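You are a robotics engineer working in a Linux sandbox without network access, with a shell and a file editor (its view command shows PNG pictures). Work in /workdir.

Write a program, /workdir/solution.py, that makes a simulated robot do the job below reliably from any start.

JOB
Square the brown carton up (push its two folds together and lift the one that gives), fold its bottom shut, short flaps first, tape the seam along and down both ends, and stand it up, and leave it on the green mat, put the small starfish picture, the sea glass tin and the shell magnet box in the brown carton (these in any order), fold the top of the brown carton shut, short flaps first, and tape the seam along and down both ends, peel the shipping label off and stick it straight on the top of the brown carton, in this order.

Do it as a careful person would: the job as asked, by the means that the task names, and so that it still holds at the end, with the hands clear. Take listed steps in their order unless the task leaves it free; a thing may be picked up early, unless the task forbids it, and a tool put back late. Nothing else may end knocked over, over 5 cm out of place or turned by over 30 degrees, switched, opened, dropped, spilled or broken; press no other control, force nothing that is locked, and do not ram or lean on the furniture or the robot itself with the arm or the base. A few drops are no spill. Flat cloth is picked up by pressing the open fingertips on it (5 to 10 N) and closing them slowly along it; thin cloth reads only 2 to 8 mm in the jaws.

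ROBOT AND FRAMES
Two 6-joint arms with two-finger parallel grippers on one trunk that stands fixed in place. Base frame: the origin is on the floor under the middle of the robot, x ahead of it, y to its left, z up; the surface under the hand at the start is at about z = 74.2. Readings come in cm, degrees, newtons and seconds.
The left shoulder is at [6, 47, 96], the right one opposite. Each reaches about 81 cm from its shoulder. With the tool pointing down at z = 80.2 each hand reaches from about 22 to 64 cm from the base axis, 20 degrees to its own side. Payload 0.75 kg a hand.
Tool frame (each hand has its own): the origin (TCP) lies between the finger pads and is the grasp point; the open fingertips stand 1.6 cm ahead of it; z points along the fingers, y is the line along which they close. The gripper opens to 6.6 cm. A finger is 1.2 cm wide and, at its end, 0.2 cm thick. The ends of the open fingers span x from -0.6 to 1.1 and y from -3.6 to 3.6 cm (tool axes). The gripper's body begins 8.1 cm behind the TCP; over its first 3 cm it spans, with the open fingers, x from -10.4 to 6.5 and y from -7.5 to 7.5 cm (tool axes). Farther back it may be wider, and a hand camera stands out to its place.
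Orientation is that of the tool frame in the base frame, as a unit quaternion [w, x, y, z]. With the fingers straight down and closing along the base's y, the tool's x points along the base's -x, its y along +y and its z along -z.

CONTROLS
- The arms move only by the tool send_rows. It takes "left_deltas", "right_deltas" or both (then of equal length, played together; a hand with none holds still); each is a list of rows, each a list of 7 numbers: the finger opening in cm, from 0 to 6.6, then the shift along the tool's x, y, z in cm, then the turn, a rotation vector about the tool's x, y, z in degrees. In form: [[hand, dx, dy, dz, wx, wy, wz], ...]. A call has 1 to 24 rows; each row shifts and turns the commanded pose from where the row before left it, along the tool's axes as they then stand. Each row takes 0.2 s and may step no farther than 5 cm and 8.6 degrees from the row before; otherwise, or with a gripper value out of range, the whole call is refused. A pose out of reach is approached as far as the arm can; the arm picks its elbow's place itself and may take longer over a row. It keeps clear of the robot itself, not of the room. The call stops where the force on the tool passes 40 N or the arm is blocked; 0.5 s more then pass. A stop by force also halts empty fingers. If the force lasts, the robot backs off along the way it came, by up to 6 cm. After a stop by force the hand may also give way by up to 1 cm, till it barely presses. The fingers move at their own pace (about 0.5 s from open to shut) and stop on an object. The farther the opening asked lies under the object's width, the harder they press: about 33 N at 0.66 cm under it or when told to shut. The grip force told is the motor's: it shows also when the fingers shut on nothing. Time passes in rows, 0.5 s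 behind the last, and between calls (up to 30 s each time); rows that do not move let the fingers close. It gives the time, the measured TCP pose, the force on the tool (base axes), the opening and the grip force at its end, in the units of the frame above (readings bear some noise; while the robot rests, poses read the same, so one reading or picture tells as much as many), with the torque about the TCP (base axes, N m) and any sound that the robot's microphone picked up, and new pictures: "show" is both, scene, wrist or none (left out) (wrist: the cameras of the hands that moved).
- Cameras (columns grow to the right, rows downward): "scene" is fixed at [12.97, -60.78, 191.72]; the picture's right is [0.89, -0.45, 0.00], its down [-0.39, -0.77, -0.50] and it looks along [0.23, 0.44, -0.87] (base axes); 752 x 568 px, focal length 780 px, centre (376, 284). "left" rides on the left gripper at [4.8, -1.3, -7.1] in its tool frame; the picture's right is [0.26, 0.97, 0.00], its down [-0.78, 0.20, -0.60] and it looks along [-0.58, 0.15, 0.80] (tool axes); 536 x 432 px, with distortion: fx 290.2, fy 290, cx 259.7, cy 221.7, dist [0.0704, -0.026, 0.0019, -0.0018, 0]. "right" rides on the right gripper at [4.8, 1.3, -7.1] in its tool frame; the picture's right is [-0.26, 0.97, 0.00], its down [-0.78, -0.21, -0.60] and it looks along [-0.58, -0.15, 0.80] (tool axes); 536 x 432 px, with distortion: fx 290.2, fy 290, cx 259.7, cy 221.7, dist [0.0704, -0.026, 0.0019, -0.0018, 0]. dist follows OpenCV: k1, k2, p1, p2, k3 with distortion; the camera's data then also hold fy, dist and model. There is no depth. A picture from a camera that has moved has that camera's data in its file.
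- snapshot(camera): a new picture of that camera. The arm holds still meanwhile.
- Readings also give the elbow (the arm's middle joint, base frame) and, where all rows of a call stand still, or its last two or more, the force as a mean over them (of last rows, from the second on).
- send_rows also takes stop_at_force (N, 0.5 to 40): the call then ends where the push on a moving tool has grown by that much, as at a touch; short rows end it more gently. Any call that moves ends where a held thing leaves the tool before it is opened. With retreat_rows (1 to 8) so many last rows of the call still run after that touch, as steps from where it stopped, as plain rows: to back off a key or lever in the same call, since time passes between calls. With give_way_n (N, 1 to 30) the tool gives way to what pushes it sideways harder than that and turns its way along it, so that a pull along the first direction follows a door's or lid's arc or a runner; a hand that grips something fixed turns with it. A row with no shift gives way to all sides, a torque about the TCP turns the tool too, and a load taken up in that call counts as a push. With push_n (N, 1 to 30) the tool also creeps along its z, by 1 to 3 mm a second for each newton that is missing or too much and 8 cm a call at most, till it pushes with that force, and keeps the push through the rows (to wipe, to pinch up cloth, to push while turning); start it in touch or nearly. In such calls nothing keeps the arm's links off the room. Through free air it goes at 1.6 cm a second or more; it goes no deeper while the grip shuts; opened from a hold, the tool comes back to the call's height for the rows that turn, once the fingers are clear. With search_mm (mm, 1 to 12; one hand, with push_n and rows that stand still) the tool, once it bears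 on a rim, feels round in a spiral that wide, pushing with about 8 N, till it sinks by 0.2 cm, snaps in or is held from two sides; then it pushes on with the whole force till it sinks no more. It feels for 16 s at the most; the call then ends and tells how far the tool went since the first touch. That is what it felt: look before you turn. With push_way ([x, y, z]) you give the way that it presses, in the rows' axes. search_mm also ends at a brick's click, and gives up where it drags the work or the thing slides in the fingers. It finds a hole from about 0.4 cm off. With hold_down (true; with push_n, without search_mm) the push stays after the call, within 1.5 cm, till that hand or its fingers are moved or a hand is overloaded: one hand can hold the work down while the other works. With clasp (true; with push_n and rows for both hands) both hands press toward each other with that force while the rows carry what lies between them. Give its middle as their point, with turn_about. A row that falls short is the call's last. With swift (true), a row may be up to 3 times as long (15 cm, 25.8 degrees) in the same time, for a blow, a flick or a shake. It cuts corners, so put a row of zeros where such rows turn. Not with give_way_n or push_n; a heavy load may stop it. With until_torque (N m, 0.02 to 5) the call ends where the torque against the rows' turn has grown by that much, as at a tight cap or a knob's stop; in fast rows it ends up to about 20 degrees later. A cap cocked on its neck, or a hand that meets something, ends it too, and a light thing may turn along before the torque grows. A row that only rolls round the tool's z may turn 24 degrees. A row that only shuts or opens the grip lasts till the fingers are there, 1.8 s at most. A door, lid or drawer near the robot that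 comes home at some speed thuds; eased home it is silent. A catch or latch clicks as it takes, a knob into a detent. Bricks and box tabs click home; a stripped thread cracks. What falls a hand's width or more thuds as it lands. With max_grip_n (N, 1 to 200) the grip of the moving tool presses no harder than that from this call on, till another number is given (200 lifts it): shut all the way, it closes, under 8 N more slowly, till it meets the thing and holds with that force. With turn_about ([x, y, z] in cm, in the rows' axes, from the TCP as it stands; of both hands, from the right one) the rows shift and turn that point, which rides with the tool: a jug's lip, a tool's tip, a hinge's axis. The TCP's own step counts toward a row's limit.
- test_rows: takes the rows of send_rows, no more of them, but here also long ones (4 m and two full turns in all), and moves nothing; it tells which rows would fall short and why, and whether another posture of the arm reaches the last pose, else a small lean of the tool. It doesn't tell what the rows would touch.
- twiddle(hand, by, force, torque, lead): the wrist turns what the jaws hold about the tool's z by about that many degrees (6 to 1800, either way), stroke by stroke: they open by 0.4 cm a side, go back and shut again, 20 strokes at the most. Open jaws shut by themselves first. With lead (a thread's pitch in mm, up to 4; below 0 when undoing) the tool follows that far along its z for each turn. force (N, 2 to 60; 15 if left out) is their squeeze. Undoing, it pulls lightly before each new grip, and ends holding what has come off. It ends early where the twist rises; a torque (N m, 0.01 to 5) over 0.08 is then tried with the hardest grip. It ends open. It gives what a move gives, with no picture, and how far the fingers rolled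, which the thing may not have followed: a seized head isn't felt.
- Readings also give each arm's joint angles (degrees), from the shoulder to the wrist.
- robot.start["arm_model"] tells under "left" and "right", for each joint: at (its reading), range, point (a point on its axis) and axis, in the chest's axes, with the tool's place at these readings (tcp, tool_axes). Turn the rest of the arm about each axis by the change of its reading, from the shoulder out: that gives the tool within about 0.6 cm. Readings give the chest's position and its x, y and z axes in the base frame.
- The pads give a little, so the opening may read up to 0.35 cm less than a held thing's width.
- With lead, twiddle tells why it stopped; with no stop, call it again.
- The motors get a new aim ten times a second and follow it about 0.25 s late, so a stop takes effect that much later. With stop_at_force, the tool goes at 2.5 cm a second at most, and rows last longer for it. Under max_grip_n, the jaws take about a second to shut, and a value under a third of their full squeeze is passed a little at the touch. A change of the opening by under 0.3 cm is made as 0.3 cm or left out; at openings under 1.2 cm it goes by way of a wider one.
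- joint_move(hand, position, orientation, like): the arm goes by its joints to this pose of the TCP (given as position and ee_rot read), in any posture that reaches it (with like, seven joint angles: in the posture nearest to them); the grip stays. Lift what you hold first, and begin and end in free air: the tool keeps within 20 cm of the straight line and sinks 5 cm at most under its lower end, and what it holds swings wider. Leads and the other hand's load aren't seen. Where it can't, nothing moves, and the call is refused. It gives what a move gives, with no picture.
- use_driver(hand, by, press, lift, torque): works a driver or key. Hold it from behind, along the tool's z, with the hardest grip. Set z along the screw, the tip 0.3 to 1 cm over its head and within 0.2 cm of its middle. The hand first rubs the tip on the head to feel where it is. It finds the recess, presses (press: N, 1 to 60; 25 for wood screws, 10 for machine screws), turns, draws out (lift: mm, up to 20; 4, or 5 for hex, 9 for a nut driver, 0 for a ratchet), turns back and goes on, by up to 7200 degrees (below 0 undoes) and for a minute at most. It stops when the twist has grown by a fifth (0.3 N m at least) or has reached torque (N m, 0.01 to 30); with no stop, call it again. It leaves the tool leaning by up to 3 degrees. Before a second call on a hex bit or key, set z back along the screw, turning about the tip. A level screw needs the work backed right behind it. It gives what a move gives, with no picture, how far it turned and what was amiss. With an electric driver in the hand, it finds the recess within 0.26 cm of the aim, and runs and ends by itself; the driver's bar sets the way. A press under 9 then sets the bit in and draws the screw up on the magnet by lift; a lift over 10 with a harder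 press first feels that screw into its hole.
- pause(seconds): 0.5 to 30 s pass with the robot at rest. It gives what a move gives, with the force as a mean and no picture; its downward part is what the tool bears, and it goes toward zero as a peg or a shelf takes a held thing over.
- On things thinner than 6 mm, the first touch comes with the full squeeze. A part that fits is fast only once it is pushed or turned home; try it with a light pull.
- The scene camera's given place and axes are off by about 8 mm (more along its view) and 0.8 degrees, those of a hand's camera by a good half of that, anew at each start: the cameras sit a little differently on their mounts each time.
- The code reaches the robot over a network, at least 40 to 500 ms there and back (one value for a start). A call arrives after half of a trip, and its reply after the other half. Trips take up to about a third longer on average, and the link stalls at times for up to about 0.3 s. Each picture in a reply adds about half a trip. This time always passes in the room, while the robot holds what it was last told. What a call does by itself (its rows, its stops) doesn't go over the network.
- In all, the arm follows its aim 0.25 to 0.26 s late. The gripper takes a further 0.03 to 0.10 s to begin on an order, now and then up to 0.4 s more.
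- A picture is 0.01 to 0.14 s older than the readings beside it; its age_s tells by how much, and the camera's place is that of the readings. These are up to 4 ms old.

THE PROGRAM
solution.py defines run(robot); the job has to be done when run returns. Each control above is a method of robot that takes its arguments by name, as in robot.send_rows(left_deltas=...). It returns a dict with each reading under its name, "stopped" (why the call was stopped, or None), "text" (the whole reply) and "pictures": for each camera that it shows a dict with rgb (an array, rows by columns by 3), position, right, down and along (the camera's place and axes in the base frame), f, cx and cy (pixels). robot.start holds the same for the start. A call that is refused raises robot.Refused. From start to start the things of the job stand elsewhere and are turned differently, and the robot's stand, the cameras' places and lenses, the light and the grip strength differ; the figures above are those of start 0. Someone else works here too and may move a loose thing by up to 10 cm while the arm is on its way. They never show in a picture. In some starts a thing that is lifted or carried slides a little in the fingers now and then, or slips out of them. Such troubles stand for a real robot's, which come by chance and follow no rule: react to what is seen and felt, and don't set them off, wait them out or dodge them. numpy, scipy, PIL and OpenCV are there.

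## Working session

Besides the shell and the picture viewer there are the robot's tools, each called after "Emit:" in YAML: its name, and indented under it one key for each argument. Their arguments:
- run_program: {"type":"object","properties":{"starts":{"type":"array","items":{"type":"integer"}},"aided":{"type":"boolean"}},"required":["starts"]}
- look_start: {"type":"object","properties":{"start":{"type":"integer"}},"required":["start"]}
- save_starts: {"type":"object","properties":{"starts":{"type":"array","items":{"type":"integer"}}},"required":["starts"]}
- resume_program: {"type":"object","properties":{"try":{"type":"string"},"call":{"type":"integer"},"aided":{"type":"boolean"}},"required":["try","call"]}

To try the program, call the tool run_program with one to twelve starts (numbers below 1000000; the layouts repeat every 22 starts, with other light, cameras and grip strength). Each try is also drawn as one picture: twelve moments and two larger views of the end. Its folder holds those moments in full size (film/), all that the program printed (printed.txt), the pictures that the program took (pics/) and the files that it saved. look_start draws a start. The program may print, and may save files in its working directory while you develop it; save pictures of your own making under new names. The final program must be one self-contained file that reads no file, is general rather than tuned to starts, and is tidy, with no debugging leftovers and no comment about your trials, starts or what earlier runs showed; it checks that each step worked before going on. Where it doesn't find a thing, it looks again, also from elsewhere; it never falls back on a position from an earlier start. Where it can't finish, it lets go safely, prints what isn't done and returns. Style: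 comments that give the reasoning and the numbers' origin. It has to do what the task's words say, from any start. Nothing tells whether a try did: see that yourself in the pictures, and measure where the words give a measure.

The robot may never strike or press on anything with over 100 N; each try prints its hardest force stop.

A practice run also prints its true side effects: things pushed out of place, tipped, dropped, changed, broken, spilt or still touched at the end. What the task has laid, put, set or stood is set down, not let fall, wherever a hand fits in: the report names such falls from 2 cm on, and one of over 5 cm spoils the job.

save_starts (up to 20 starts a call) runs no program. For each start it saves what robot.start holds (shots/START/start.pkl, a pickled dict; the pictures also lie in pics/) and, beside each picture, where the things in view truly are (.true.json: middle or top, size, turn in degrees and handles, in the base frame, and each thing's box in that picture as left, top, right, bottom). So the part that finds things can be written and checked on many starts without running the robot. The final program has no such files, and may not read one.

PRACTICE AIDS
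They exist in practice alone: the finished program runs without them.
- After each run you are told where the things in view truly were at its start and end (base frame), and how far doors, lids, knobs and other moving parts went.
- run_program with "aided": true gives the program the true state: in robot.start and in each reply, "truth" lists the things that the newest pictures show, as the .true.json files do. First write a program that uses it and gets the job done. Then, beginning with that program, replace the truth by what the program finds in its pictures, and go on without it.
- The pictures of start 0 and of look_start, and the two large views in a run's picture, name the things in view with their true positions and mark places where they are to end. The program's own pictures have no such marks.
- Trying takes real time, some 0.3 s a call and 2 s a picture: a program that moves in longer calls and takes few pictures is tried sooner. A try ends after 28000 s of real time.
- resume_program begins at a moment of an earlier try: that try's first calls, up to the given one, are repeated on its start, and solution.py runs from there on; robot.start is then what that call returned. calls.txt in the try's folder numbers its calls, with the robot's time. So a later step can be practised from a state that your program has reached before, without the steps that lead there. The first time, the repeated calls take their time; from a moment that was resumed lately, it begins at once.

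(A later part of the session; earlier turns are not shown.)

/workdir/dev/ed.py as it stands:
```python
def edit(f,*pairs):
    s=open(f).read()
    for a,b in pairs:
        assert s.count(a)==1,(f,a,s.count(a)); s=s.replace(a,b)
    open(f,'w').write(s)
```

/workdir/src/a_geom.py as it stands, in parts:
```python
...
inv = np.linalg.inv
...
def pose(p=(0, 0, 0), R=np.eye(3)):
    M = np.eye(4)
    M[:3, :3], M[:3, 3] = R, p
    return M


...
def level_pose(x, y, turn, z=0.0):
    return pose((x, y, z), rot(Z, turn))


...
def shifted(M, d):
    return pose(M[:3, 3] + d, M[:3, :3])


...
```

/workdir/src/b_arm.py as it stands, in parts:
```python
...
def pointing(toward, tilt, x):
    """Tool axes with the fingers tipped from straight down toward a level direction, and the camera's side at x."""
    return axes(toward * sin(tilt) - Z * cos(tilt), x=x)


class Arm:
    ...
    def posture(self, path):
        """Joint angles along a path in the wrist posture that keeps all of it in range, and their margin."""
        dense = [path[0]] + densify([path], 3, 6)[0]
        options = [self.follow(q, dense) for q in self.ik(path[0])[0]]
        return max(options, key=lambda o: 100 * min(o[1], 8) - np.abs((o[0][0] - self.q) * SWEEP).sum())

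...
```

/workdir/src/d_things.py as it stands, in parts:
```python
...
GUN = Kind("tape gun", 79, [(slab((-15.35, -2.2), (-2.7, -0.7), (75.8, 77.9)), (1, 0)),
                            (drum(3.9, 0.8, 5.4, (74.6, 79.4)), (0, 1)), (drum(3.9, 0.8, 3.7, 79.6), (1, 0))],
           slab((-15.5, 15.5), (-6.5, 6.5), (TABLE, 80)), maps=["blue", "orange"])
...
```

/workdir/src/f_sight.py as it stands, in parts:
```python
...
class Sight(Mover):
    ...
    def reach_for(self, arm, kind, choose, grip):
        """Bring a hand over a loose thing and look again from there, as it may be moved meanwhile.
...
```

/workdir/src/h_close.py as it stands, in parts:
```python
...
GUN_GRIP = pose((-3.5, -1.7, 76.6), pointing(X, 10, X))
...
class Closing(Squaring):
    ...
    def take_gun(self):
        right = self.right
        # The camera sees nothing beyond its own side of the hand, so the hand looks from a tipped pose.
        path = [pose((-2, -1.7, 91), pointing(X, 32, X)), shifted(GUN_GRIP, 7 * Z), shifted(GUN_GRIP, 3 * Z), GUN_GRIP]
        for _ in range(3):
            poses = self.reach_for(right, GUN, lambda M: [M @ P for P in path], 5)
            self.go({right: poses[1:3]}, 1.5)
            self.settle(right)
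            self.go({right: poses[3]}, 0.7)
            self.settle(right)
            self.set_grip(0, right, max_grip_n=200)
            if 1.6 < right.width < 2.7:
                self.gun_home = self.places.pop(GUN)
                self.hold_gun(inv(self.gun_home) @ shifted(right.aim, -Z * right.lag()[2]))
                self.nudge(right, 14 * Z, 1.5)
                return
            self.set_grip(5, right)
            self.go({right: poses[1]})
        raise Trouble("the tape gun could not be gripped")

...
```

```bash
cd /workdir && cat src/c_view.py src/d_things.py src/e_calib.py
```

```text
# ----------------------------------------------------------------------------
# Pictures: colour maps, and the fit of a painted model to them.
# ----------------------------------------------------------------------------
def ramp(value, low, high):
    return np.clip((value - low) / (high - low), 0, 1)


def tones(log):
    """Log colour as brightness, at half weight because shadows change it, and two ratios that they do not."""
    return log.mean(-1) / 2, log[..., 0] - log[..., 1], log[..., 2] - log[..., 1]


class View:
    """A picture, straightened to that of a pinhole camera, and the camera's pose."""

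    def __init__(self, picture):
        f = picture["f"]
        self.K = np.array([[f, 0, picture["cx"]], [0, picture.get("fy", f), picture["cy"]], [0, 0, 1]])
        self.rgb = cv2.undistort(np.ascontiguousarray(picture["rgb"]), self.K, vec(*picture.get("dist", [0] * 5)))
        self.pose = pose(picture["position"], axes(picture["along"], x=vec(*picture["right"])))
        self.clear = cv2.erode(np.float32(self.rgb.max(2) > 0), np.ones((7, 7)), borderValue=0)
        log = np.log(cv2.GaussianBlur(self.rgb.astype(np.float32), (0, 0), 0.7) + 8)
        self.shade, self.redness, self.blueness = _, red, blue = tones(log)
        # The cameras' colour casts move the ratios by under 0.1.
        self.card = ramp(red - blue, 0.2, 0.4)  # carton 0.55, tape 1.0, table and paper under 0.2
        self.orange = ramp(red - blue, 0.7, 0.9)
        self.blue = ramp(blue - red, 0.3, 0.5) * ramp(blue, 0.1, 0.18)  # the gun's hub and handle
        self.teal = ramp(-red, 0.15, 0.3) * ramp(blue, -0.09, -0.04) * ramp(-blue, -0.2, -0.13)
        green = ramp(-red - blue, 0.2, 0.45) * ramp(-blue, 0.02, 0.07)
        self.green = cv2.morphologyEx(green, cv2.MORPH_CLOSE, np.ones((5, 5)))  # across the mat's grid lines

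        self.mat = np.maximum(self.green, self.card / 2)  # under the carton there may or may not be mat

    def hide(self, shapes):
        """Leave out what these parts of the robot may cover, except where it has a thing's colour."""
        coloured = np.maximum.reduce([self.card, self.green, self.blue, self.teal]) > 0.5
        self.clear *= (self.paint([(corners, 1) for corners in shapes]) == 0) | coloured

    def pixels(self, points):
        c = place(inv(self.pose), points) @ self.K.T
        return c[..., :2] / np.maximum(c[..., 2:], 0.1)

    def at_level(self, pixels, z):
        pixels = np.asarray(pixels, float)
        rays = np.concatenate([pixels, np.ones_like(pixels[..., :1])], -1) @ (self.pose[:3, :3] @ inv(self.K)).T
        return self.pose[:3, 3] + rays * (z - self.pose[2, 3]) / np.minimum(rays[..., 2:], -1e-3)

    def sample(self, image, points, border=cv2.BORDER_CONSTANT):
        uv = self.pixels(points).astype(np.float32).reshape(-1, points.shape[-2], 2)
        out = cv2.remap(image, uv[..., 0], uv[..., 1], cv2.INTER_LINEAR, borderMode=border)
        return out.reshape(points.shape[:-1] + image.shape[2:])

    def outline(self, corners):
        """The convex outline in pixels of a set of corners, without what lies behind the camera."""
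        depth = (corners - self.pose[:3, 3]) @ self.pose[:3, 2] - 3
        if depth.min() < 0:
            i, k = np.nonzero((depth[:, None] > 0) & (depth < 0))
            cuts = corners[i] + (corners[k] - corners[i]) * (depth[i] / (depth[i] - depth[k]))[:, None]
            corners = np.vstack([corners[depth > 0], cuts])
        return cv2.convexHull(self.pixels(corners).astype(np.float32))[:, 0] if len(corners) else np.zeros((1, 2))

    def paint(self, parts, corner=(0, 0), size=None, scale=1.0):
        """The number of the last of the parts, (corners, number), that covers each pixel of a window."""
        image = np.zeros(size or self.clear.shape, np.uint8)
        for corners, number in parts:
            points = (self.outline(corners) + 0.5 - corner) * scale - 0.5
            cv2.fillPoly(image, [np.round(points * 16).astype(np.int32)], number, shift=4)
        return image

    def search(self, kind, centre, reach, turns, cell, hidden=False):
        """Correlate a thing's pattern with the picture seen from above: the best (x, y, turn) and its score."""
        image = np.dstack([getattr(self, name) for name in kind.maps])
        shown = (self.clear > 0) & np.logical_not(hidden)
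        image = np.where(shown[..., None], image, np.median(image[shown], 0)).astype(np.float32)
        pattern, corner = kind.pattern(cell)
        spare, best = int(reach / cell), (None, -np.inf)
        xs, ys = (corner[k] + cell * np.arange(-spare, pattern.shape[1 - k] + spare) for k in (0, 1))
        spots = np.stack(np.meshgrid(xs, ys, [kind.level]), -1)[:, :, 0]
        for turn in turns:
            M = level_pose(*centre[:2], turn)
            seen = cv2.GaussianBlur(self.sample(image, place(M, spots), cv2.BORDER_REPLICATE), (0, 0), 0.2 / cell)
            gain = cv2.matchTemplate(seen, pattern, cv2.TM_CCOEFF) / ((pattern - pattern.mean((0, 1))) ** 2).sum()
            likeness = cv2.matchTemplate(seen, pattern, cv2.TM_CCOEFF_NORMED) ** 2 + 1e-6
            score = 2 * gain * likeness / (likeness + gain ** 2)  # 1 only for the same pattern at the same contrast
            row, column = np.unravel_index(score.argmax(), score.shape)
            if score.max() > best[1]:
                best = vec(*place(M, cell * vec(column - spare, row - spare, 0))[:2], turn), score.max()
        return best

    def find(self, kind, centre, reach, hidden):
        """The pose of a thing within reach of centre, or None if it is not there or not fully in the picture."""
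        rough, _ = self.search(kind, centre, reach, kind.turns, 0.4, hidden)
        fine, self.score = self.search(kind, rough, 1.2, rough[2] + np.arange(-7, 7.1, 1), 0.1, hidden)
        corners = np.vstack([corners for corners, _ in kind.at(level_pose(*fine))])
        if self.score < 0.6 or self.sample(self.clear, corners[None]).mean() < 0.7:
            return None
        return level_pose(*fine)

    def match(self, maps, parts_of, start, spread, levels=(8, 4, 2, 1)):
        """Fit the numbers of a model, known to about spread, so that its parts 1, 2... cover maps 1, 2...

        Gauss-Newton on blurred pictures, from coarse to fine.  Returns the numbers and the share of
        the model's visible area that agrees with the picture.
        """
        p, spread, shape = vec(*start), vec(*spread), np.array(self.clear.shape[::-1])

        def corners(p):
            return np.clip(self.pixels(np.vstack([c for c, _ in parts_of(p)])), -shape, 2 * shape)

        for level in levels:
            at = corners(p)
            low = np.clip(at.min(0) - 5 * level - 3, 0, shape - 8).astype(int)
            size = np.maximum((np.minimum(at.max(0) + 5 * level + 3, shape) - low) // level, 1).astype(int)
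            window = np.s_[low[1]:low[1] + size[1] * level, low[0]:low[0] + size[0] * level]

            def shrink(image):
                return cv2.GaussianBlur(cv2.resize(image, tuple(size), interpolation=cv2.INTER_AREA), (0, 0), 1)

            def painted(p):
                image = self.paint(parts_of(p), low, (3 * size[1], 3 * size[0]), 3 / level)
                return np.array([shrink(np.float32(image == k + 1)) for k in range(len(maps))])

            care = shrink(self.clear[window])
            seen = np.array([shrink((m * self.clear)[window]) for m in maps]) / np.maximum(care, 0.05)
            nudges = [d / 100 for d in np.diag(spread)]
            nudges = [d * min(100, level / max(norm(corners(p + d) - at, axis=1).mean(), 1e-6)) / 2 for d in nudges]
            for _ in range(8):
                model = painted(p)
                slopes = np.array([((painted(p + d) - painted(p - d)) * care).ravel() / (2 * d.sum()) for d in nudges])
                weight = 0.5 * level ** 2  # at full size this trusts each 15 px of outline to 0.7 px
                step = np.linalg.solve(weight * slopes @ slopes.T + np.diag(spread ** -2),
                                       weight * slopes @ ((seen - model) * care).ravel() + (start - p) / spread ** 2)
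                p = p + step
                if (np.abs(step) < 0.2 * np.sum(nudges, 0)).all():
                    break
        self.misfit = float((np.abs(seen - model) * care).sum() * level ** 2)
        return p, float((np.minimum(seen, model) * care).sum() / max((model * care).sum(), 20))


# ----------------------------------------------------------------------------
# The things of the job, as measured in pictures of them.
# ----------------------------------------------------------------------------
MAT = 74.2  # height of the mat's top
HALF_LONG, HALF_SHORT, HALF_WALL, FLAP, CARD = 11.0, 7.5, 4.8, 7.45, 0.35


def slab(xs, ys, zs):
    return np.array([(x, y, z) for x in xs for y in ys for z in np.atleast_1d(zs)], float)


def drum(x, y, radius, zs):
    return np.array([(x + radius * cos(a), y + radius * sin(a), z) for a in range(0, 360, 15) for z in np.atleast_1d(zs)])


class Kind:
    """A thing's looks: convex parts, each with the values that it has in the named maps of a View.

    Its frame lies on the floor, so z is the height that a part has while the thing is on the table.
    Without maps the values are colours, for a light in which the table reads 150.
    """

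    def __init__(self, name, level, parts, extent=None, maps=None, turns=range(0, 360, 10)):
        self.name, self.level, self.parts, self.extent, self.turns = name, level, parts, extent, turns
        self.maps = maps or ("shade", "redness", "blueness")
        self.values = [v if maps else tones(np.log(vec(*v) / 150)) for _, v in parts]

    def at(self, M):
        return [(place(M, corners), int(np.argmax(v)) + 1) for corners, v in self.parts]

    def bounds(self, M):
        low, high = self.extent.min(0), self.extent.max(0)
        return M @ pose((low + high) / 2), (high - low) / 2

    def pattern(self, cell):
        """The thing from above with a rim of table round it, and the place of the first pixel."""
        corners = np.vstack([c[:, :2] for c, _ in self.parts])
        low, size = corners.min(0) - 0.8, np.round((np.ptp(corners, axis=0) + 1.6) / cell).astype(int) + 1
        image = np.zeros((4 * size[1], 4 * size[0], len(self.maps)), np.float32)
        for (c, _), value in zip(self.parts, self.values):
            outline = cv2.convexHull(np.float32((c[:, :2] - low) / cell * 4 + 1.5))
            cv2.fillPoly(image, [np.round(outline * 16).astype(np.int32)], [float(v) for v in value], shift=4)
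        return cv2.GaussianBlur(cv2.resize(image, tuple(size), interpolation=cv2.INTER_AREA), (0, 0), 0.2 / cell), low


WHITE = (205, 200, 198)
GREEN_MAT = Kind("green mat", MAT, [(slab((-15, 15), (-22, 22), MAT), [1])], maps=["mat"], turns=range(-30, 31, 3))
FLAT_CARTON = Kind("carton", 75, [(slab((-18.7, 18.7), (-12.3, 12.3), 75), [1])], maps=["card"], turns=range(-180, 0, 3))
TIN = Kind("sea glass tin", 77.6, [(drum(0, 0, 2.7, 77.6), WHITE), (drum(0, 0, 2.4, 77.6), (95, 160, 170))],
           drum(0, 0, 2.7, (TABLE, 77.6)), turns=[0])
MAGNETS = Kind("shell magnet box", 77.2,
               [(slab((-4, 4), (-2.5, 2.5), 77.2), WHITE), (slab((-4, 4), (-2.5, -1), 77.2), (125, 168, 175)),
                (slab((-3.3, 3.3), (0.5, 1.3), 77.2), (150, 148, 148))], slab((-4, 4), (-2.5, 2.5), (TABLE, 77.2)))
PICTURE = Kind("starfish picture", 76.6,  # sky, sea, surf, sand, the starfish and a piece of glass
               [(slab((-5, 5), ys, 76.6), colour) for ys, colour in (((1.2, 2.6), (185, 198, 205)), (
                   (-0.7, 1.2), (140, 178, 190)), ((-1.8, -0.7), WHITE), ((-2.6, -1.8), (220, 200, 170)))]
               + [(place(level_pose(2.3, 0.1, a), slab((0, 2), (-0.5, 0.5), 76.6)), (205, 175, 140)) for a in range(10, 360, 72)]
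               + [(drum(-2.8, -0.7, 0.9, 76.6), (135, 188, 165))],
               slab((-5, 5), (-2.6, 2.6), (TABLE, 77.2)))
# x runs from the handle to the roll; the roll's axis is upright while the gun lies on the table.
GUN = Kind("tape gun", 79, [(slab((-15.35, -2.2), (-2.7, -0.7), (75.8, 77.9)), (1, 0)),
                            (drum(3.9, 0.8, 5.4, (74.6, 79.4)), (0, 1)), (drum(3.9, 0.8, 3.7, 79.6), (1, 0))],
           slab((-15.5, 15.5), (-6.5, 6.5), (TABLE, 80)), maps=["blue", "orange"])
# The label on its feeder; its end with the bar code stands free from x = -5.7 to -2.2.
LABEL = Kind("shipping label", 81.5,
             [(slab((-2.2, 8), (-5.7, 5.7), 81.5), (65, 65, 78)), (slab((-5.7, 5.7), (-3.8, 3.8), 81.5), WHITE),
              (slab((-4.4, -2.3), (-2.9, 2.9), 81.5), (135, 133, 131)), (slab((-0.8, 0.3), (-3.1, 3.1), 81.5), (190, 150, 145))],
             slab((-5.7, 8.6), (-6, 6), (TABLE, 81.6)))
ITEMS = (PICTURE, MAGNETS, TIN)


class Carton:
    """The carton's state.  Its frame has x along the long walls and z toward the flaps that are worked on.

    It lies on a long wall (flat at skew 2, square at 90), or stands on its top flaps, or on its bottom.
    flaps are the angles of the short (-x, +x) and the long flaps (-y, +y): 0 is straight, 90 is shut.
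    """

    def __init__(self, stance, x, y, turn, skew=90, flaps=(0, 0, 0, 0)):
        self.stance, self.x, self.y, self.turn, self.skew, self.flaps = stance, x, y, turn, skew, tuple(flaps)

    def but(self, **changes):
        return Carton(**{**vars(self), **changes})

    def changed(self, p):
        """With x, y, turn, skew and perhaps the flaps changed by these amounts."""
        flaps = np.add(self.flaps, p[4:]) if len(p) > 4 else self.flaps
        return Carton(self.stance, self.x + p[0], self.y + p[1], self.turn + p[2], self.skew + p[3], flaps)

    def squared(self, skew):
        """Opened to this skew while its lower wall stays where it is."""
        return self.changed((*self.frame[:2, 0] * HALF_SHORT * (cos(skew) - cos(self.skew)), 0, skew - self.skew))

    @property
    def frame(self):
        if self.stance == "lying":
            return level_pose(self.x, self.y, self.turn, MAT + CARD + HALF_SHORT * sin(self.skew)) @ pose(R=rot(X, 90))
        foot = FLAP + 0.15 if self.stance == "on flaps" else CARD / 2
        return level_pose(self.x, self.y, self.turn, MAT + foot + HALF_WALL)

    @property
    def rim(self):
        return self.frame @ pose(Z * HALF_WALL)

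    def parts(self):
        across, frame, parts = vec(cos(self.skew), sin(self.skew), 0), self.frame, []
        sides = [(s * HALF_LONG * X, across * HALF_SHORT, s * np.cross(across, Z)) for s in (-1, 1)]
        sides += [(s * HALF_SHORT * across, X * HALF_LONG, s * Y) for s in (-1, 1)]
        for (middle, along, out), angle in zip(sides, self.flaps):
            spans = [(middle - Z * HALF_WALL, Z * 2 * HALF_WALL, out)]
            spans += [(middle + Z * HALF_WALL, (Z * cos(angle) - out * sin(angle)) * FLAP, out * cos(angle) + Z * sin(angle))]
            spans += [(middle - Z * HALF_WALL, -out * FLAP, -Z) if self.stance == "on bottom" else
                      (middle - Z * HALF_WALL, -Z * FLAP, out)]
            for foot, span, face in spans:
                corners = foot + out * CARD / 2 + (SIGNS + (0, 1, 0)) @ np.array([along, span / 2, face * CARD / 2])
                parts.append((place(frame, corners), 2))
        return parts

    def bounds(self):
        corners = place(inv(self.frame), np.vstack([c for c, _ in self.parts()]))
        low, high = corners.min(0), corners.max(0)
        return self.frame @ pose((low + high) / 2), (high - low) / 2


# ----------------------------------------------------------------------------
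# Calibration.  The hands lie degrees off their readings because the joints'
# zeros are off.  The mat's 2 cm grid shows where a hand's camera truly is, so a
# few pictures of it give those errors, and with them the hands' places to 1 mm.
# ----------------------------------------------------------------------------
ARM_DOUBT = vec(1, 0.5, 0.5, 2.5, 1.8, 2.5, 0.6, 0.3, 0.25, 0.3, 0.3, 0.4, 0.4, 0.25, 0.4, 0.4)  # for Arm.adjust
MAT_DOUBT = vec(2, 2, 1)


def read_grid(view, mat, carton):
    """Rays to the grid's lines, the axis across each line and its place on that axis; None if unclear."""
    shade = cv2.GaussianBlur(np.log(view.rgb[..., 0].astype(np.float32) + 8), (0, 0), 0.8)
    green = cv2.morphologyEx(np.float32(view.green > 0.5), cv2.MORPH_CLOSE, np.ones((9, 9)))
    slope = cv2.Sobel(shade, -1, 1, 0) + 1j * cv2.Sobel(shade, -1, 0, 1)
    real, imaginary, total = (cv2.GaussianBlur(np.float32(a), (0, 0), 2)
                              for a in ((slope ** 2).real, (slope ** 2).imag, abs(slope) ** 2))
    on_line = (cv2.morphologyEx(shade, cv2.MORPH_TOPHAT, np.ones((7, 7))) > 0.2) & (np.hypot(real, imaginary) > 0.8 * total)
    row, column = np.nonzero(on_line & (cv2.erode(green, np.ones((7, 7))) > 0))
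    if len(row) < 500:
        return None
    some = np.linspace(0, len(row) - 1, 1500).astype(int)
    row, column, each = row[some], column[some], np.arange(len(some))
    angle = np.arctan2(imaginary[row, column], real[row, column]) / 2
    rays = np.column_stack([column, row, np.ones(len(row))]) @ inv(view.K).T
    normals = np.cross(rays, np.column_stack([-np.sin(angle), np.cos(angle), 0 * angle]))
    normals /= norm(normals, axis=1)[:, None]

    # The lines' directions give the camera's turn, their spacing its height and their phase its place in a cell.
    top = shifted(mat, MAT * Z)
    guess = inv(top) @ view.pose
    R = guess[:3, :3]
    for scale in (0.1, 0.03):
        across = 1 - np.abs(normals @ R.T)[:, :2].argmin(1)
        R = rot_exp(solve(lambda w: (normals @ (rot_exp(w) @ R).T)[each, 1 - across], np.zeros(3), scale)) @ R
    down = rays @ R.T
    offsets, heights = down[each, across] / -down[:, 2], guess[2, 3] + np.arange(-2.5, 2.5, 0.04)
    waves = np.array([[np.exp(1j * np.pi * h * offsets[across == k]).sum() for k in (0, 1)] for h in heights])
    best = np.abs(waves).sum(1).argmax()
    first = vec(*(guess[:2, 3] + wrap(-np.angle(waves[best]) / np.pi - guess[:2, 3], 2)), heights[best], 0, 0, 0)

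    def camera(p):
        return pose(p[:3], rot_exp(p[3:]) @ R)

    def misses(p):
        at, pixel = on_grid(camera(p), rays, across)
        return wrap(at, 2) / pixel

    fit = solve(misses, first, 1.5, 15)
    good = np.abs(misses(fit)) < 2.5
    if good.mean() < 0.8 or min((across[good] == k).sum() for k in (0, 1)) < 150:
        return None

    # Which cell it is, the edges of mat and carton tell.
    parts, wrong = GREEN_MAT.at(mat) + carton.parts(), {}
    for cell in [(dx, dy, 0) for dx in range(-6, 7, 2) for dy in range(-6, 7, 2)]:
        view.pose = top @ pose(cell) @ camera(fit)
        model = view.paint(parts)
        wrong[cell] = ((((model == 1) != (green > 0)) | (model == 2) & (view.card < 0.5)) * view.clear).sum()
    cell, second = sorted(wrong, key=wrong.get)[:2]
    if wrong[second] < wrong[cell] + 1200:
        return None
    at, _ = on_grid(pose(cell) @ camera(fit), rays, across)
    return rays[good][::4], across[good][::4], 2 * np.round(at[good][::4] / 2)


def on_grid(camera, rays, across):
    """Where rays meet the mat, on the given axes, and the size of a pixel there."""
    down = rays @ camera[:3, :3].T
    far = -camera[2, 3] / down[:, 2]
    return camera[across, 3] + far * down[np.arange(len(rays)), across], far / 290


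def calibrate(arms, sightings, mat):
    """Adjust the arms to sightings, (arm, motors, *read_grid()); returns the mat's pose and those that fit."""
    def apply(p):
        for arm, errors in zip(arms, p[3:].reshape(2, -1)):
            arm.adjust(errors * ARM_DOUBT)
        x, y, turn = p[:3] * MAT_DOUBT
        return mat @ level_pose(x, y, turn)

    def misses(p):
        to_mat, out = inv(shifted(apply(p), MAT * Z)), []
        for arm, motors, rays, across, lines in sightings:
            at, pixel = on_grid(to_mat @ arm.fk(motors + arm.zero) @ arm.mount, rays, across)
            out.append((at - lines) / pixel)
        return out

    while True:
        # A picture's pixels share their errors, so each counts as uncertain by 4 px.
        p = solve(lambda p: np.concatenate([np.concatenate(misses(p)) / 4, p]), np.zeros(35), 5, 5)
        rough = [np.abs(m).mean() for m in misses(p)]
        if max(rough) < 1.6 or len(sightings) < 4:
            return apply(p), sightings
        sightings = [s for s, r in zip(sightings, rough) if r < max(rough)]
```

```bash
cd /workdir && cat src/f_sight.py && cat dev/harness.py dev/y1.py dev/dry.py dev/dry_a.py dev/mk.sh dev/lg.sh dev/v.py dev/ed.py dev/mont.py
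```

```text
# ----------------------------------------------------------------------------
# Looking: where the mat, the carton and the loose things are.
# ----------------------------------------------------------------------------
# What the arms keep off without looking: all that lies low on the table, and the leaflet,
# a tent 27 cm high whose front leans back by 20 degrees from behind the mat.
LOW_THINGS = (pose((55, 0, TABLE)), vec(38, 70, 6))
LEAFLET = (pose((61.5, -10, TABLE), rot(Y, 20)) @ pose((12, 0, 14)), vec(12, 32, 14))
GRID = slab(range(-14, 15, 2), range(-20, 21, 2), MAT)


class Sight(Mover):
    def __init__(self, robot):
        super().__init__(robot)
        self.scene = View(robot.start["pictures"]["scene"]).pose
        self.mat = self.carton = None
        self.places = {}  # {kind: pose} of what lies on the table
        self.sightings = []  # of the mat's grid
        self.clutter = False  # scene pixels that have the carton's colour but are not the carton

    def things(self, but=None):
        return [LEAFLET] + [kind.bounds(M) for kind, M in self.places.items() if kind is not but]

    def obstacles(self):
        return [LOW_THINGS] + self.things() + ([self.carton.bounds()] if self.carton else [])

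    def look(self, arm=None):
        """A picture from a hand's camera, or else from the scene camera."""
        name = arm.name if arm else "scene"
        self.take(self.robot.pause(seconds=0.5))
        view = View(self.robot.snapshot(camera=name)["pictures"][name])
        if arm:
            view.pose = arm.read @ arm.mount
            view.hide(arm.shape()[:2] + self.other(arm).shape())
        else:
            view.pose = self.scene
            view.hide(self.left.shape() + self.right.shape())
            view.clear *= np.logical_not(self.clutter & (view.card > 0.2))
        return view

    def find_mat(self):
        """The mat and the flat carton, as the scene camera tells them before it is calibrated."""
        for posture in (PARK, PARK + vec(-30, -25, 0, 0, 0, 0)):
            for arm in self.arms:
                self.travel(arm, posture)
            view = self.look()
            mat, _ = view.search(GREEN_MAT, (45, 0), 25, GREEN_MAT.turns, 0.5)
            flat, _ = view.search(FLAT_CARTON, mat, 18, FLAT_CARTON.turns, 0.5)

            def parts(p):
                return GREEN_MAT.at(level_pose(*p[:3])) + Carton("lying", *p[3:], skew=2).parts()

            fit, agreement = view.match([view.green, view.card], parts, (*mat, *flat), (2, 2, 4) * 2)
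            if agreement > 0.8:
                self.mat, self.carton = level_pose(*fit[:3]), Carton("lying", *fit[3:], skew=2)
                carton = cv2.dilate(view.paint(self.carton.parts()), np.ones((13, 13))) > 0
                self.clutter = cv2.dilate(np.uint8((view.card > 0.2) & ~carton), np.ones((3, 3))) > 0
                return
        raise Trouble("the mat with the flat carton was not found")

    def grid_views(self, arm):
        """Joint angles from which the hand's camera sees much of the grid, each unlike those before."""
        rng, boxes, (M, half), views = np.random.default_rng(len(self.sightings)), self.obstacles(), self.carton.bounds(), []
        spots = place(self.mat, GRID)
        spots = spots[(np.abs(place(inv(M), spots)) > half + 0.5).any(1)]
        for _ in range(1500):
            way = rot_exp((*rng.normal(size=2) * 22, 0)) @ -Z
            R = axes(way, x=rng.normal(size=3)) @ rot(X, -12)  # the fingers hide the lower part of the picture
            camera = pose(rng.choice(spots) - way * rng.uniform(22, 32), R)
            Q, margin = arm.follow(arm.ik(camera @ inv(arm.mount))[0][rng.integers(2)], [camera @ inv(arm.mount)])
            if margin > 8 and way[2] < -0.75 and arm.clearance(Q, boxes, self.other(arm))[0] > 3:
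                x, y, z = place(inv(camera), spots).T
                rays = spots + np.linspace(0, 1, 25)[:, None, None] * (camera[:3, 3] - spots)
                hidden = (np.abs(place(inv(M), rays)) < half).all(2).any(0)
                views.append((Q[0], ((abs(x) < 0.8 * z) & (abs(y + 0.3 * z) < 0.4 * z) & ~hidden).sum()))
        taken = [motors + arm.zero for a, motors, *_ in self.sightings if a is arm]
        for _ in range(min(10, len(views))):
            q, _ = max(views, key=lambda v: v[1] * min([norm(v[0] - t) for t in taken] + [130]))
            taken.append(q)
            yield q

    def calibrate(self, wanted):
        """Take so many more pictures of the grid with each hand, then set arms and scene camera by them."""
        for arm in self.arms:
            self.park(self.other(arm))
            enough = len(self.sightings) + wanted
            for q in self.grid_views(arm):
                self.travel(arm, q, grip=6.6)
                grid = read_grid(self.look(arm), self.mat, self.carton)
                self.sightings += [(arm, arm.motors, *grid)] if grid else []
                if len(self.sightings) == enough:
                    break
        self.park(*self.arms)
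        if not self.sightings:
            raise Trouble("the mat's grid could not be read")
        zeros = [arm.zero for arm in self.arms]
        self.mat, self.sightings = calibrate(self.arms, self.sightings, self.mat)
        for arm, zero in zip(self.arms, zeros):
            arm.q = arm.q + arm.zero - zero
        self.scene = View(self.robot.start["pictures"]["scene"]).pose
        view, carton = self.look(), self.carton

        def camera(p):
            return self.scene @ pose(p[:3], rot_exp(p[3:6]))

        def parts(p):  # moving the things the other way is the same as moving the camera
            things = GREEN_MAT.at(self.mat) + carton.changed(p[6:]).parts()
            return [(place(self.scene @ inv(camera(p)), corners), number) for corners, number in things]

        fit, _ = view.match([view.green, view.card], parts, np.zeros(10), (0.8, 0.8, 1.2, 0.8, 0.8, 0.8, 3, 3, 5, 0.5))
        self.scene, self.carton = camera(fit), carton.changed(fit[6:10])

    def find_carton(self, guess=None, skew=0.01, flaps=0.01):
        """Fit the carton to a scene picture; skew and flaps say how far those may be off the guess."""
        view, guess, best = self.look(), guess or self.carton, None
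        spread = (4, 4, 10, skew) + (flaps,) * 4 * (flaps > 1)
        # Someone may have moved it by 10 cm: where the fit is poor, begin from places round about.
        for x, y in [(0, 0)] + [(8 * cos(a), 8 * sin(a)) for a in range(0, 360, 60)]:
            start = guess.changed((x, y, 0, 0))
            fit, agreement = view.match([view.green, view.card], lambda p: GREEN_MAT.at(self.mat) + start.changed(p).parts(),
                                        np.zeros(len(spread)), spread, (16, 8, 4, 2, 1))
            if best is None or view.misfit < best[0]:
                best = view.misfit, agreement, start.changed(fit)
            if best[1] > 0.9:
                break
        if best[1] < 0.8:
            raise Trouble("the carton is not as it should be")
        before, self.carton = self.carton, best[2]
        return max(norm(vec(self.carton.x - before.x, self.carton.y - before.y)), abs(self.carton.turn - before.turn) / 5)

    def look_from(self, arm, spot, far):
        """Look at a spot with a hand's camera, as steeply as the arm allows."""
        options, boxes = [], self.obstacles()
        for tilt in (0, 15, 30, 45):
            for side in range(0, 360, 45 if tilt else 360):
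                way = pointing(rot(Z, side) @ X, tilt, Y)[:, 2]
                for turn in range(0, 360, 30):
                    M = pose(spot - far * way, axes(way, x=rot(Z, turn) @ X) @ rot(X, -15)) @ inv(arm.mount)
                    Q, margin = arm.posture([M])
                    if margin > 5 and arm.clearance(Q, boxes, self.other(arm))[0] > 2:
                        options.append(Q[0])
            if options:
                self.travel(arm, min(options, key=lambda q: np.abs((q - arm.q) * SWEEP).sum()), grip=6.6)
                return self.look(arm)
        return None

    def spot(self, view, kind, centre, reach):
        """Find a loose thing in a view.  The mat's edge and the other things could pass for it, so they are left out."""
        mat = (view.paint(GREEN_MAT.at(self.mat)) > 0) & (view.green > 0.3)
        hidden = cv2.dilate(np.uint8(mat), np.ones((9, 9))) > 0
        M = view.find(kind, centre, reach, hidden)
        if kind is GUN and M is not None:  # its parts lie at different heights, which the flat pattern ignores
            fit, _ = view.match([view.blue, view.orange], lambda p: GUN.at(M @ level_pose(*p)), (0, 0, 0), (1, 1, 4), (4, 2, 1))
            M = M @ level_pose(*fit)
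        return M

    def survey(self, arm, kinds):
        """Find things on an arm's side of the table, from several places if need be."""
        scores = {}
        for x, y, far in ((42, 35, 42), (58, 35, 42), (32, 35, 36), (48, 48, 36), (48, 22, 36), (65, 45, 36)):
            spot = vec(x, (y + 8 * (arm is self.right)) * arm.side, TABLE + 3)
            view = self.look_from(arm, spot, far)
            for kind in kinds if view else []:
                M = self.spot(view, kind, spot, 25)
                if M is not None and view.score > scores.get(kind, 0):
                    self.places[kind], scores[kind] = M, view.score
            if all(scores.get(kind, 0) > 0.65 for kind in kinds):
                return
        for kind in kinds:
            if kind not in scores:
                raise Trouble("the %s was not found" % kind.name)

    def reach_for(self, arm, kind, choose, grip):
        """Bring a hand over a loose thing and look again from there, as it may be moved meanwhile.

        choose gives the path for the thing's pose; its first pose has the thing in the hand's picture.
        """
        for _ in range(5):
            before = self.places[kind]
            path = choose(before)
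            self.approach({arm: path}, grip)
            M = self.spot(self.look(arm), kind, before[:2, 3], 12)
            if M is None:
                self.survey(arm, [kind])
                continue
            M = self.places[kind] = pose(M[:3, 3], before[:3, :3]) if kind is TIN else M
            if steps_between(M, before, 1.5, 8) == 1:
                return [M @ inv(before) @ P for P in path]
        raise Trouble("the %s could not be made out from close by" % kind.name)


# ======================= DEV HARNESS =======================
import pickle, time, traceback, glob
np.set_printoptions(precision=1, suppress=True, linewidth=200)
def log(*a):
    with open('log.txt','a') as f: print(*a,file=f)
class Spy:
    def __init__(s,robot,n=0):
        s._r=robot; s.start=robot.start; s.Refused=robot.Refused; s.n=n; s.tr={}; s.job=None; s.quiet=False; s.last=None; s.seen(robot.start)
    def seen(s,o):
        s.fresh={t['name'].replace('brown carton ',''):t for t in o.get('truth',[])}; s.tr.update(s.fresh)
    def line(s):
        m='    T '+' '.join(''.join(w[0] for w in n.split()[:2])+':%.0f'%t['now'] for n,t in sorted(s.fresh.items()) if 'now' in t and abs(t['now'])>1.5 and n not in('right wall','back wall'))
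        c=s.fresh.get('brown carton')
        if c: m+=' C%s y%.0f t%.0f'%(c['centre'],c['yaw'],c['tilt'])
        if m!=s.last: log(m)
        s.last=m
    def __getattr__(s,name):
        def call(**kw):
            if name=='send_rows' and SHOW and not s.quiet and 'show' not in kw: kw['show']=SHOW
            o=getattr(s._r,name)(**kw); s.n+=1; s.seen(o)
            for l in o['text'].split('\n'):
                if l and not l.startswith(('left_','right_','chest','time','left joints','right joints','taken','stopped','stops so far')): log(s.n,'!!',l[:200])
            if o.get('stopped'): log(s.n,'STOP',o['stopped'][:130])
            if name=='send_rows' and not s.quiet:
                out=''
                for a in s.job.arms:
                    if a.name+'_deltas' in kw:
                        r=a.fk(np.delete(o[a.name+'_joint angles'],2)+a.zero); p=place(r,a.point)
                        out+=' %s%s e%s F%s g%.2g'%(a.name[0],np.round(p,1),np.round(p-place(a.aim,a.point),1),np.round(o[a.name+'_wrist_force']).astype(int),o[a.name+'_gripper_width'])
                log(s.n,out)
                if s.fresh: s.line()
            return o
        return call
SHOW=None
KINDS={k.name:k for k in list(globals().values()) if isinstance(k,Kind)}
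def flat(v):
    if isinstance(v,Kind): return '__kind:'+v.name
    if isinstance(v,dict): return {flat(k):flat(x) for k,x in v.items()}
    if isinstance(v,(list,tuple,set)): return type(v)(flat(x) for x in v)
    if hasattr(v,'__dict__') and type(v).__name__ in globals(): return {'__cls':type(v).__name__,'__id':id(v),**flat(v.__dict__)}
    return v
def unflat(v,seen):
    if isinstance(v,str) and v.startswith('__kind:'): return KINDS[v[7:]]
    if isinstance(v,dict) and '__cls' in v:
        if v['__id'] not in seen:
            o=seen[v['__id']]=object.__new__(globals()[v['__cls']]); o.__dict__.update({k:unflat(x,seen) for k,x in v.items() if not k.startswith('__')})
        return seen[v['__id']]
    if isinstance(v,dict): return {unflat(k,seen):unflat(x,seen) for k,x in v.items()}
    if isinstance(v,(list,tuple,set)): return type(v)(unflat(x,seen) for x in v)
    return v
def key(o): return 'ck_%s.pkl'%'_'.join('%.1f'%x for x in (*o['left_position'],*o['right_position']))
def state(j): return flat({k:v for k,v in j.__dict__.items() if k not in('robot','reply')})
def ckpt(j,name):
    pickle.dump((j.robot.n,j.reply['time_s'],name,j.robot.tr,state(j)),open('ck_%d.pkl'%j.robot.n,'wb')); log('==',name,'call',j.robot.n,'t %.0f'%j.reply['time_s'])
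def begin(robot,cls,ck=None):
    spy=Spy(robot); j=cls(spy); spy.job=j; j.at=None
    if ck:
        best=None
        for f in glob.glob('/workdir/runs/%s/ck_%d.pkl'%ck if isinstance(ck,tuple) else '/workdir/runs/%s_*/ck_*.pkl'%ck):
            c=pickle.load(open(f,'rb')); d=c[4]; e=np.abs(d['left']['motors']-j.left.motors).sum()+np.abs(d['right']['motors']-j.right.motors).sum()+abs(c[1]-robot.start['time_s'])
            if best is None or e<best[0]: best=e,f,c
        spy.n,_,name,t,d=best[2]; spy.tr={**t,**spy.tr}; j.__dict__.update(unflat(d,{})); j.at=name; log('resumed',best[1],name,'%.1f'%best[0])
        for a in j.arms: a.__dict__.update({**Arm(a.name).__dict__,**a.__dict__})
    return j
def snap(j,c='scene'): j.robot.snapshot(camera=c); j.robot.line()
def hush(f):
    def g(s,*a,**k):
        q=s.robot.quiet; s.robot.quiet=True
        try: return f(s,*a,**k)
        finally: s.robot.quiet=q
    return g
for _n in ('travel','settle','feel'): setattr(Mover,_n,hush(getattr(Mover,_n)))
def after(cls,name,g):
    f=getattr(cls,name)
    def h(s,*a,**k):
        t=time.process_time()
        try: r=f(s,*a,**k)
        except Trouble as e: log('  ',name,'raised',e); raise
        g(s,r,time.process_time()-t,*a,**k); return r
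    setattr(cls,name,h)
def true_carton(j):
    t=j.robot.tr; c=t.get('brown carton'); i=t.get('inside')
    if not i: return ''
    s=t['left wall']['now'] if 'left wall' in t else 0
    if j.carton.stance=='lying':
        p=vec(*c['centre'])+rot(Z,c['yaw'])@X*7.5*cos(s) if 'brown carton' in j.robot.fresh else vec(*i['top'])+rot(Z,i['yaw'])@vec(7.5*cos(s),4.24,0)
    else: p=vec(*c['centre'])+rot(Z,c['yaw']+(s if j.carton.stance=='on flaps' else -s))@X*7.6
    k=j.carton; return 'err [%.1f %.1f] turn %.1f skew %.0f'%(k.x-p[0],k.y-p[1],wrap(k.turn-(c or i)['yaw'],180),k.skew-s)+('' if 'brown carton' in j.robot.fresh else ' (stale)')
def show_carton(j,*a,**k):
    c=j.carton; log('   carton [%.1f %.1f] turn %.1f skew %.0f'%(c.x,c.y,c.turn,c.skew),np.round(c.flaps),true_carton(j),'agree %.2f'%MATCH[-1][0],'misfit %.0f'%MATCH[-1][1],'cpu %.1f'%a[1]); j.robot.line()
MATCH=[]
after(View,'match',lambda s,r,t,*a,**k: MATCH.append((r[1],s.misfit)))
after(Sight,'find_carton',show_carton); after(Sight,'find_mat',show_carton)
def _cal(j,r,t,*a):
    m=j.robot.tr.get('green mat'); log('   calib',[sum(s[0] is a for s in j.sightings) for a in j.arms],'mat',j.mat[:2,3]-(m['top'][:2] if m else 0),'%.1f'%heading(j.mat[:,0]),j.left.zero,j.right.zero); show_carton(j,r,t)
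after(Sight,'calibrate',_cal)
TRUE={'starfish picture':'small starfish picture','tape gun':'blue tape gun'}
def _spot(j,M,t,view,kind,*a):
    T=j.robot.tr.get(TRUE.get(kind.name,kind.name))
    if M is None: log('   spot',kind.name,'none %.2f'%view.score)
    else: log('   spot',kind.name,'%.2f'%view.score,M[:2,3],'%.0f'%heading(M[:,0]),*(['err',M[:2,3]-T['centre'][:2],'%.0f'%wrap(heading(M[:,0])-T['yaw']-90*(kind is LABEL))] if T else []))
after(Sight,'spot',_spot)
def _look(j,v,t,arm=None):
    with open('looks.pkl','ab') as f: pickle.dump((j.robot.n,arm.name if arm else 'scene',v.pose,np.packbits(v.clear>0),flat({k:x for k,x in j.__dict__.items() if k in('mat','carton','places','held')}),[(a.read,a.width,a.q_read) for a in j.arms],j.robot.fresh),f)
after(Sight,'look',_look)
def steps(j,todo,until=None):
    names=[n for n,_ in todo]
    try:
        for n,f in todo[names.index(j.at) if j.at else 0:]:
            ckpt(j,n)
            if n==until: break
            f()
        else: ckpt(j,'end')
    except Exception: log(''.join(traceback.format_exc().splitlines(True)[-7:]))
def run(robot):
    j=begin(robot,Closing,CK); L,R=j.arms
    def start():
        for a in j.arms: j.anchor(a)
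        j.find_mat(); j.calibrate(5)
    def survey(): j.survey(L,ITEMS+(LABEL,)); j.park(L); j.survey(R,(GUN,)); j.park(R)
    def back(): j.put_gun_back(); j.park(R,L); j.find_carton()
    steps(j,[('start',start),('survey',survey),('square',j.square_up),('stand',j.stand_on_top_flaps),('calib',lambda:j.calibrate(4)),
      ('end',j.fold_shut),('gun',j.take_gun),('tape',j.tape_seam),('back',back)])
CK=None
# dry run of solution.py: perception replaced by expectations. usage: dry.py start [start...]
import runpy,pickle,sys,os,json,glob,time,numpy as np
os.chdir('/workdir/tmp')
S=runpy.run_path('/workdir/solution.py'); g=S['run'].__globals__; globals().update({k:v for k,v in g.items() if not k.startswith('__')})
def go(n):
    open('log.txt','w'); T={}
    for f in glob.glob(f'/workdir/shots/{n}/pics/*.true.json'): T.update({t['name']:t for t in json.load(open(f))['things']})
    class Fake:
        Refused=KeyError
        def __init__(s): s.start=pickle.load(open(f'/workdir/shots/{n}/start.pkl','rb')); s.start['truth']=[]; s.rows=0
        def __getattr__(s,name):
            def f(**k):
                o=dict(s.start); o['text']=''; o['truth']=[]; o['stopped']=None; j=J[0]
                s.rows+=len(k.get('left_deltas',k.get('right_deltas',[]))); o['time_s']=s.rows*0.2+j.robot.n*0.8
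                for a in j.arms:
                    M=a.aim; x,y,z,w=Rotation.from_matrix(M[:3,:3]).as_quat()
                    o[a.name+'_position']=M[:3,3]; o[a.name+'_ee_rot']=[w,x,y,z]; o[a.name+'_joint angles']=np.insert(a.q-a.zero,2,0); o[a.name+'_gripper_width']=max(a.grip,W.get(a.name,0.3))
                return o
            return f
    J=[]; W={}
    def begin_(*a,**k): J.append(begin(*a,**k)); return J[0]
    g['begin']=begin_
    def find_mat(s):
        t=T['brown carton inside']; c=vec(*t['top'])+rot(Z,t['yaw'])@vec(7.5,4.24,0); s.carton=Carton('lying',c[0],c[1],t['yaw'],2); s.mat=level_pose(*T['green mat']['top'][:2],0); s.park(*s.arms)
    def calib(s,w):
        for a in s.arms:
            s.park(s.other(a))
            if 'v' in os.environ.get('DRY',''):
                for q,_ in zip(s.grid_views(a),range(3)): s.travel(a,q)
        s.park(*s.arms)
    def find_carton(s,guess=None,**k): s.carton=guess or s.carton; return 0
    def spot(s,view,kind,*a):
        t=T.get(TRUE.get(kind.name,kind.name)) or ({'centre':[45,-40],'yaw':10} if kind is GUN else {'centre':[30,45],'yaw':0})
        view.score=1; W['left']={TIN:5.3,MAGNETS:4.9,PICTURE:5.1}.get(kind,0.3) if s.left.grip>6 and len(s.places)>3 else 0.3; W['right']=2.1 if kind is GUN else 0.3
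        return level_pose(*t['centre'][:2],t['yaw']+90*(kind is LABEL))
    class V: score=1
    Sight.find_mat=find_mat; Sight.calibrate=calib; Sight.find_carton=find_carton; Sight.spot=spot; Sight.look=lambda s,a=None:V()
    Mover.feel=lambda s,arm,way,reach,*a,**k:(s.go({arm:shifted(arm.aim,way*reach/2)}),reach/2)[1]
    for f in glob.glob('/workdir/dev/dry_*.py'): exec(open(f).read(),{**globals(),**locals()})
    least={}
    def play(s,tracks,*a,**k):
        import traceback
        st=[f.name for f in traceback.extract_stack() if f.filename.endswith('solution.py') and f.name not in('g','h','run','steps','<lambda>')]
        if 'travel' not in st:
            for arm,Q in tracks.items():
                Q=np.array(Q); m=min((Q-LOW).min(),(HIGH-Q).min(),min(5*arm.ik(arm.fk(q))[1] for q in Q)); c=arm.clearance(Q,s.things(),fingers=False).min(); kk=(st[0][:14],arm.name[0]); least[kk]=np.minimum(least.get(kk,(99,99)),(m,c))
        return PLAY(s,tracks,*a,**k)
    Mover.play=play; t0=time.time()
    S['run'](Fake()); L=open('log.txt').read()
    print(n,'%.0fs cpu'%(time.time()-t0),[l for l in L.split('\n') if l.startswith('==')][-1],' '.join('%s.%s:%.0f/%.1f'%(*k,*v) for k,v in least.items() if v[0]<float(os.environ.get('M',6)) or v[1]<float(os.environ.get('C',1))))
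    if 'File "' in L: print(L[L.index('  File "'):][-700:])
PLAY=Mover.play
for n in sys.argv[1:]: go(int(n))
def _take(s,reply,f=Mover.__dict__.get('_t0') or Mover.take):
    f(s,reply); s.heard='rip snap' if s.right.weight and s.carton and place(inv(s.carton.rim),place(s.right.aim,s.right.point))[0]<-21 else 'rip'
if '_t0' not in Mover.__dict__: Mover._t0=Mover.take
Mover.take=_take
#!/bin/bash
cd /workdir; cat src/[a-y]_*.py dev/harness.py "$@" > solution.py; python3 -m py_compile solution.py
#!/bin/bash
# compact log: lg.sh run [from-step] ; Q=1 drops move lines
D=$(ls -d /workdir/runs/$1* | head -1)
sed "s/'//g; s/: /:/g; s/, /,/g; s/  */ /g; s/\[ /[/g; s/ \]/]/g; s/-0\. /0 /g; s/-0\.\]/0]/g; s/\([0-9]\)\. /\1 /g; s/\([0-9]\)\.\]/\1]/g; s/\[0 0 0 0\] //" $D/log.txt | awk -v s="$2" -v e="$3" 's==""{p=1} $1=="=="&&$2==s{p=1} p; e!=""&&$1=="=="&&$2==e{exit}' | { if [ -n "$Q" ]; then grep -v '^[0-9]* [lr]\['; else cat; fi; } | cut -c1-${W:-170}
import sys,json,pickle,glob,time,os
os.chdir('/workdir')
for f in sorted(glob.glob('src/[a-y]_*.py')): exec(compile(open(f).read(),f,'exec'))
np.set_printoptions(precision=2, suppress=True, linewidth=200)
def pic(f):
    f=f.replace('.png',''); d=json.load(open(f+'.json')); d['rgb']=cv2.imread(f+'.png')[:,:,::-1].copy(); return d
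def things(s): return {t['name']:t for t in json.load(open(f'shots/{s}/pics/000_scene.true.json'))['things']}
def overlay(v,parts,col=(255,0,255)):
    im=v.rgb.copy(); p=v.paint(parts); e=cv2.morphologyEx(p,cv2.MORPH_GRADIENT,np.ones((2,2)))>0; im[e]=col; return im
def mont(ims,cols,sc=1,out='tmp/m.png'):
    ims=[cv2.resize(i,None,fx=sc,fy=sc,interpolation=cv2.INTER_AREA if sc<1 else cv2.INTER_CUBIC) for i in ims]; h=max(i.shape[0] for i in ims); w=max(i.shape[1] for i in ims)
    M=np.zeros((h*((len(ims)+cols-1)//cols),w*cols,3),'u1')
    for k,i in enumerate(ims): M[k//cols*h:k//cols*h+i.shape[0],k%cols*w:k%cols*w+i.shape[1]]=i
    cv2.imwrite(out,M[:,:,::-1])
def flat_truth(T):
    t=T['brown carton inside']; R=rot(Z,t['yaw']); c=vec(*t['top'])+R@vec(7.5,4.24,0); return Carton('lying',c[0],c[1],t['yaw'],2)
def edit(f,*pairs):
    s=open(f).read()
    for a,b in pairs:
        assert s.count(a)==1,(f,a,s.count(a)); s=s.replace(a,b)
    open(f,'w').write(s)
import sys,numpy as np
from PIL import Image,ImageDraw
# mont.py out cols scale files...
out,cols,sc=sys.argv[1],int(sys.argv[2]),float(sys.argv[3])
ims=[]
for f in sys.argv[4:]:
    crop=None
    if '@' in f: f,c=f.split('@'); crop=tuple(int(v) for v in c.split(','))
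    im=Image.open(f).convert('RGB')
    if crop: im=im.crop(crop)
    im=im.resize((int(im.width*sc),int(im.height*sc)),Image.BICUBIC); ImageDraw.Draw(im).text((3,3),f.split('/')[-1],fill=(255,255,0)); ims.append(im)
w=max(i.width for i in ims); h=max(i.height for i in ims)
M=Image.new('RGB',(w*cols,h*((len(ims)+cols-1)//cols)))
for k,i in enumerate(ims): M.paste(i,(k%cols*w,k//cols*h))
M.save(out)
```

```bash
cd /workdir && python3 - <<'E'
import sys; sys.path.insert(0,'dev'); from ed import edit
edit('src/h_close.py',('''        right = self.right
        # The camera sees nothing beyond its own side of the hand, so the hand looks from a tipped pose.
        path = [pose((-2, -1.7, 91), pointing(X, 32, X)), shifted(GUN_GRIP, 7 * Z), shifted(GUN_GRIP, 3 * Z), GUN_GRIP]
        for _ in range(3):
            poses = self.reach_for(right, GUN, lambda M: [M @ P for P in path], 5)
''','''        right = self.right

        def choose(M):
            # The camera sees nothing beyond its own side of the hand, so the hand looks from a tipped pose.
            path = [pose((-2, -1.7, 91), pointing(X, 32, X)), shifted(GUN_GRIP, 7 * Z), shifted(GUN_GRIP, 3 * Z), GUN_GRIP]
            # The wrist may be at the end of its turn here; a gun gripped a little askew lines itself up.
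            pivot = pose(GUN_GRIP[:3, 3])
            options = [[M @ pivot @ level_pose(0, 0, turn) @ inv(pivot) @ P for P in path] for turn in (0, 4, -4, 8, -8, 12, -12)]
            return max(options, key=lambda path: min(right.posture(path)[1], 4))

        for _ in range(3):
            poses = self.reach_for(right, GUN, choose, 5)
'''),('''                self.gun_home = self.places.pop(GUN)
''','''                del self.places[GUN]
                self.gun_home = poses[3] @ inv(GUN_GRIP)
'''))
E
dev/mk.sh dev/y1.py && M=8 C=1.1 timeout 900 python3 dev/dry.py 0 7 9 15
```

```text
0 7s cpu == end call 116 t 331 square_up.l:7/2.2 take_gun.r:8/-2.0 tape_seam.r:7/4.2 back.r:9/-3.4
7 8s cpu == end call 116 t 330 square_up.l:7/2.2 fold_shut.l:6/13.5 take_gun.r:8/-2.0 tape_seam.r:6/0.7 back.r:9/-3.4
9 7s cpu == end call 117 t 332 square_up.l:7/1.3 take_gun.r:8/-2.0 tape_seam.r:7/4.2 back.r:9/-3.4
15 7s cpu == end call 116 t 330 square_up.l:7/0.2 stand_on_top_f.l:16/0.7 fold_shut.l:6/13.5 take_gun.r:8/-2.0 tape_seam.r:6/0.7 back.r:9/-3.4
```

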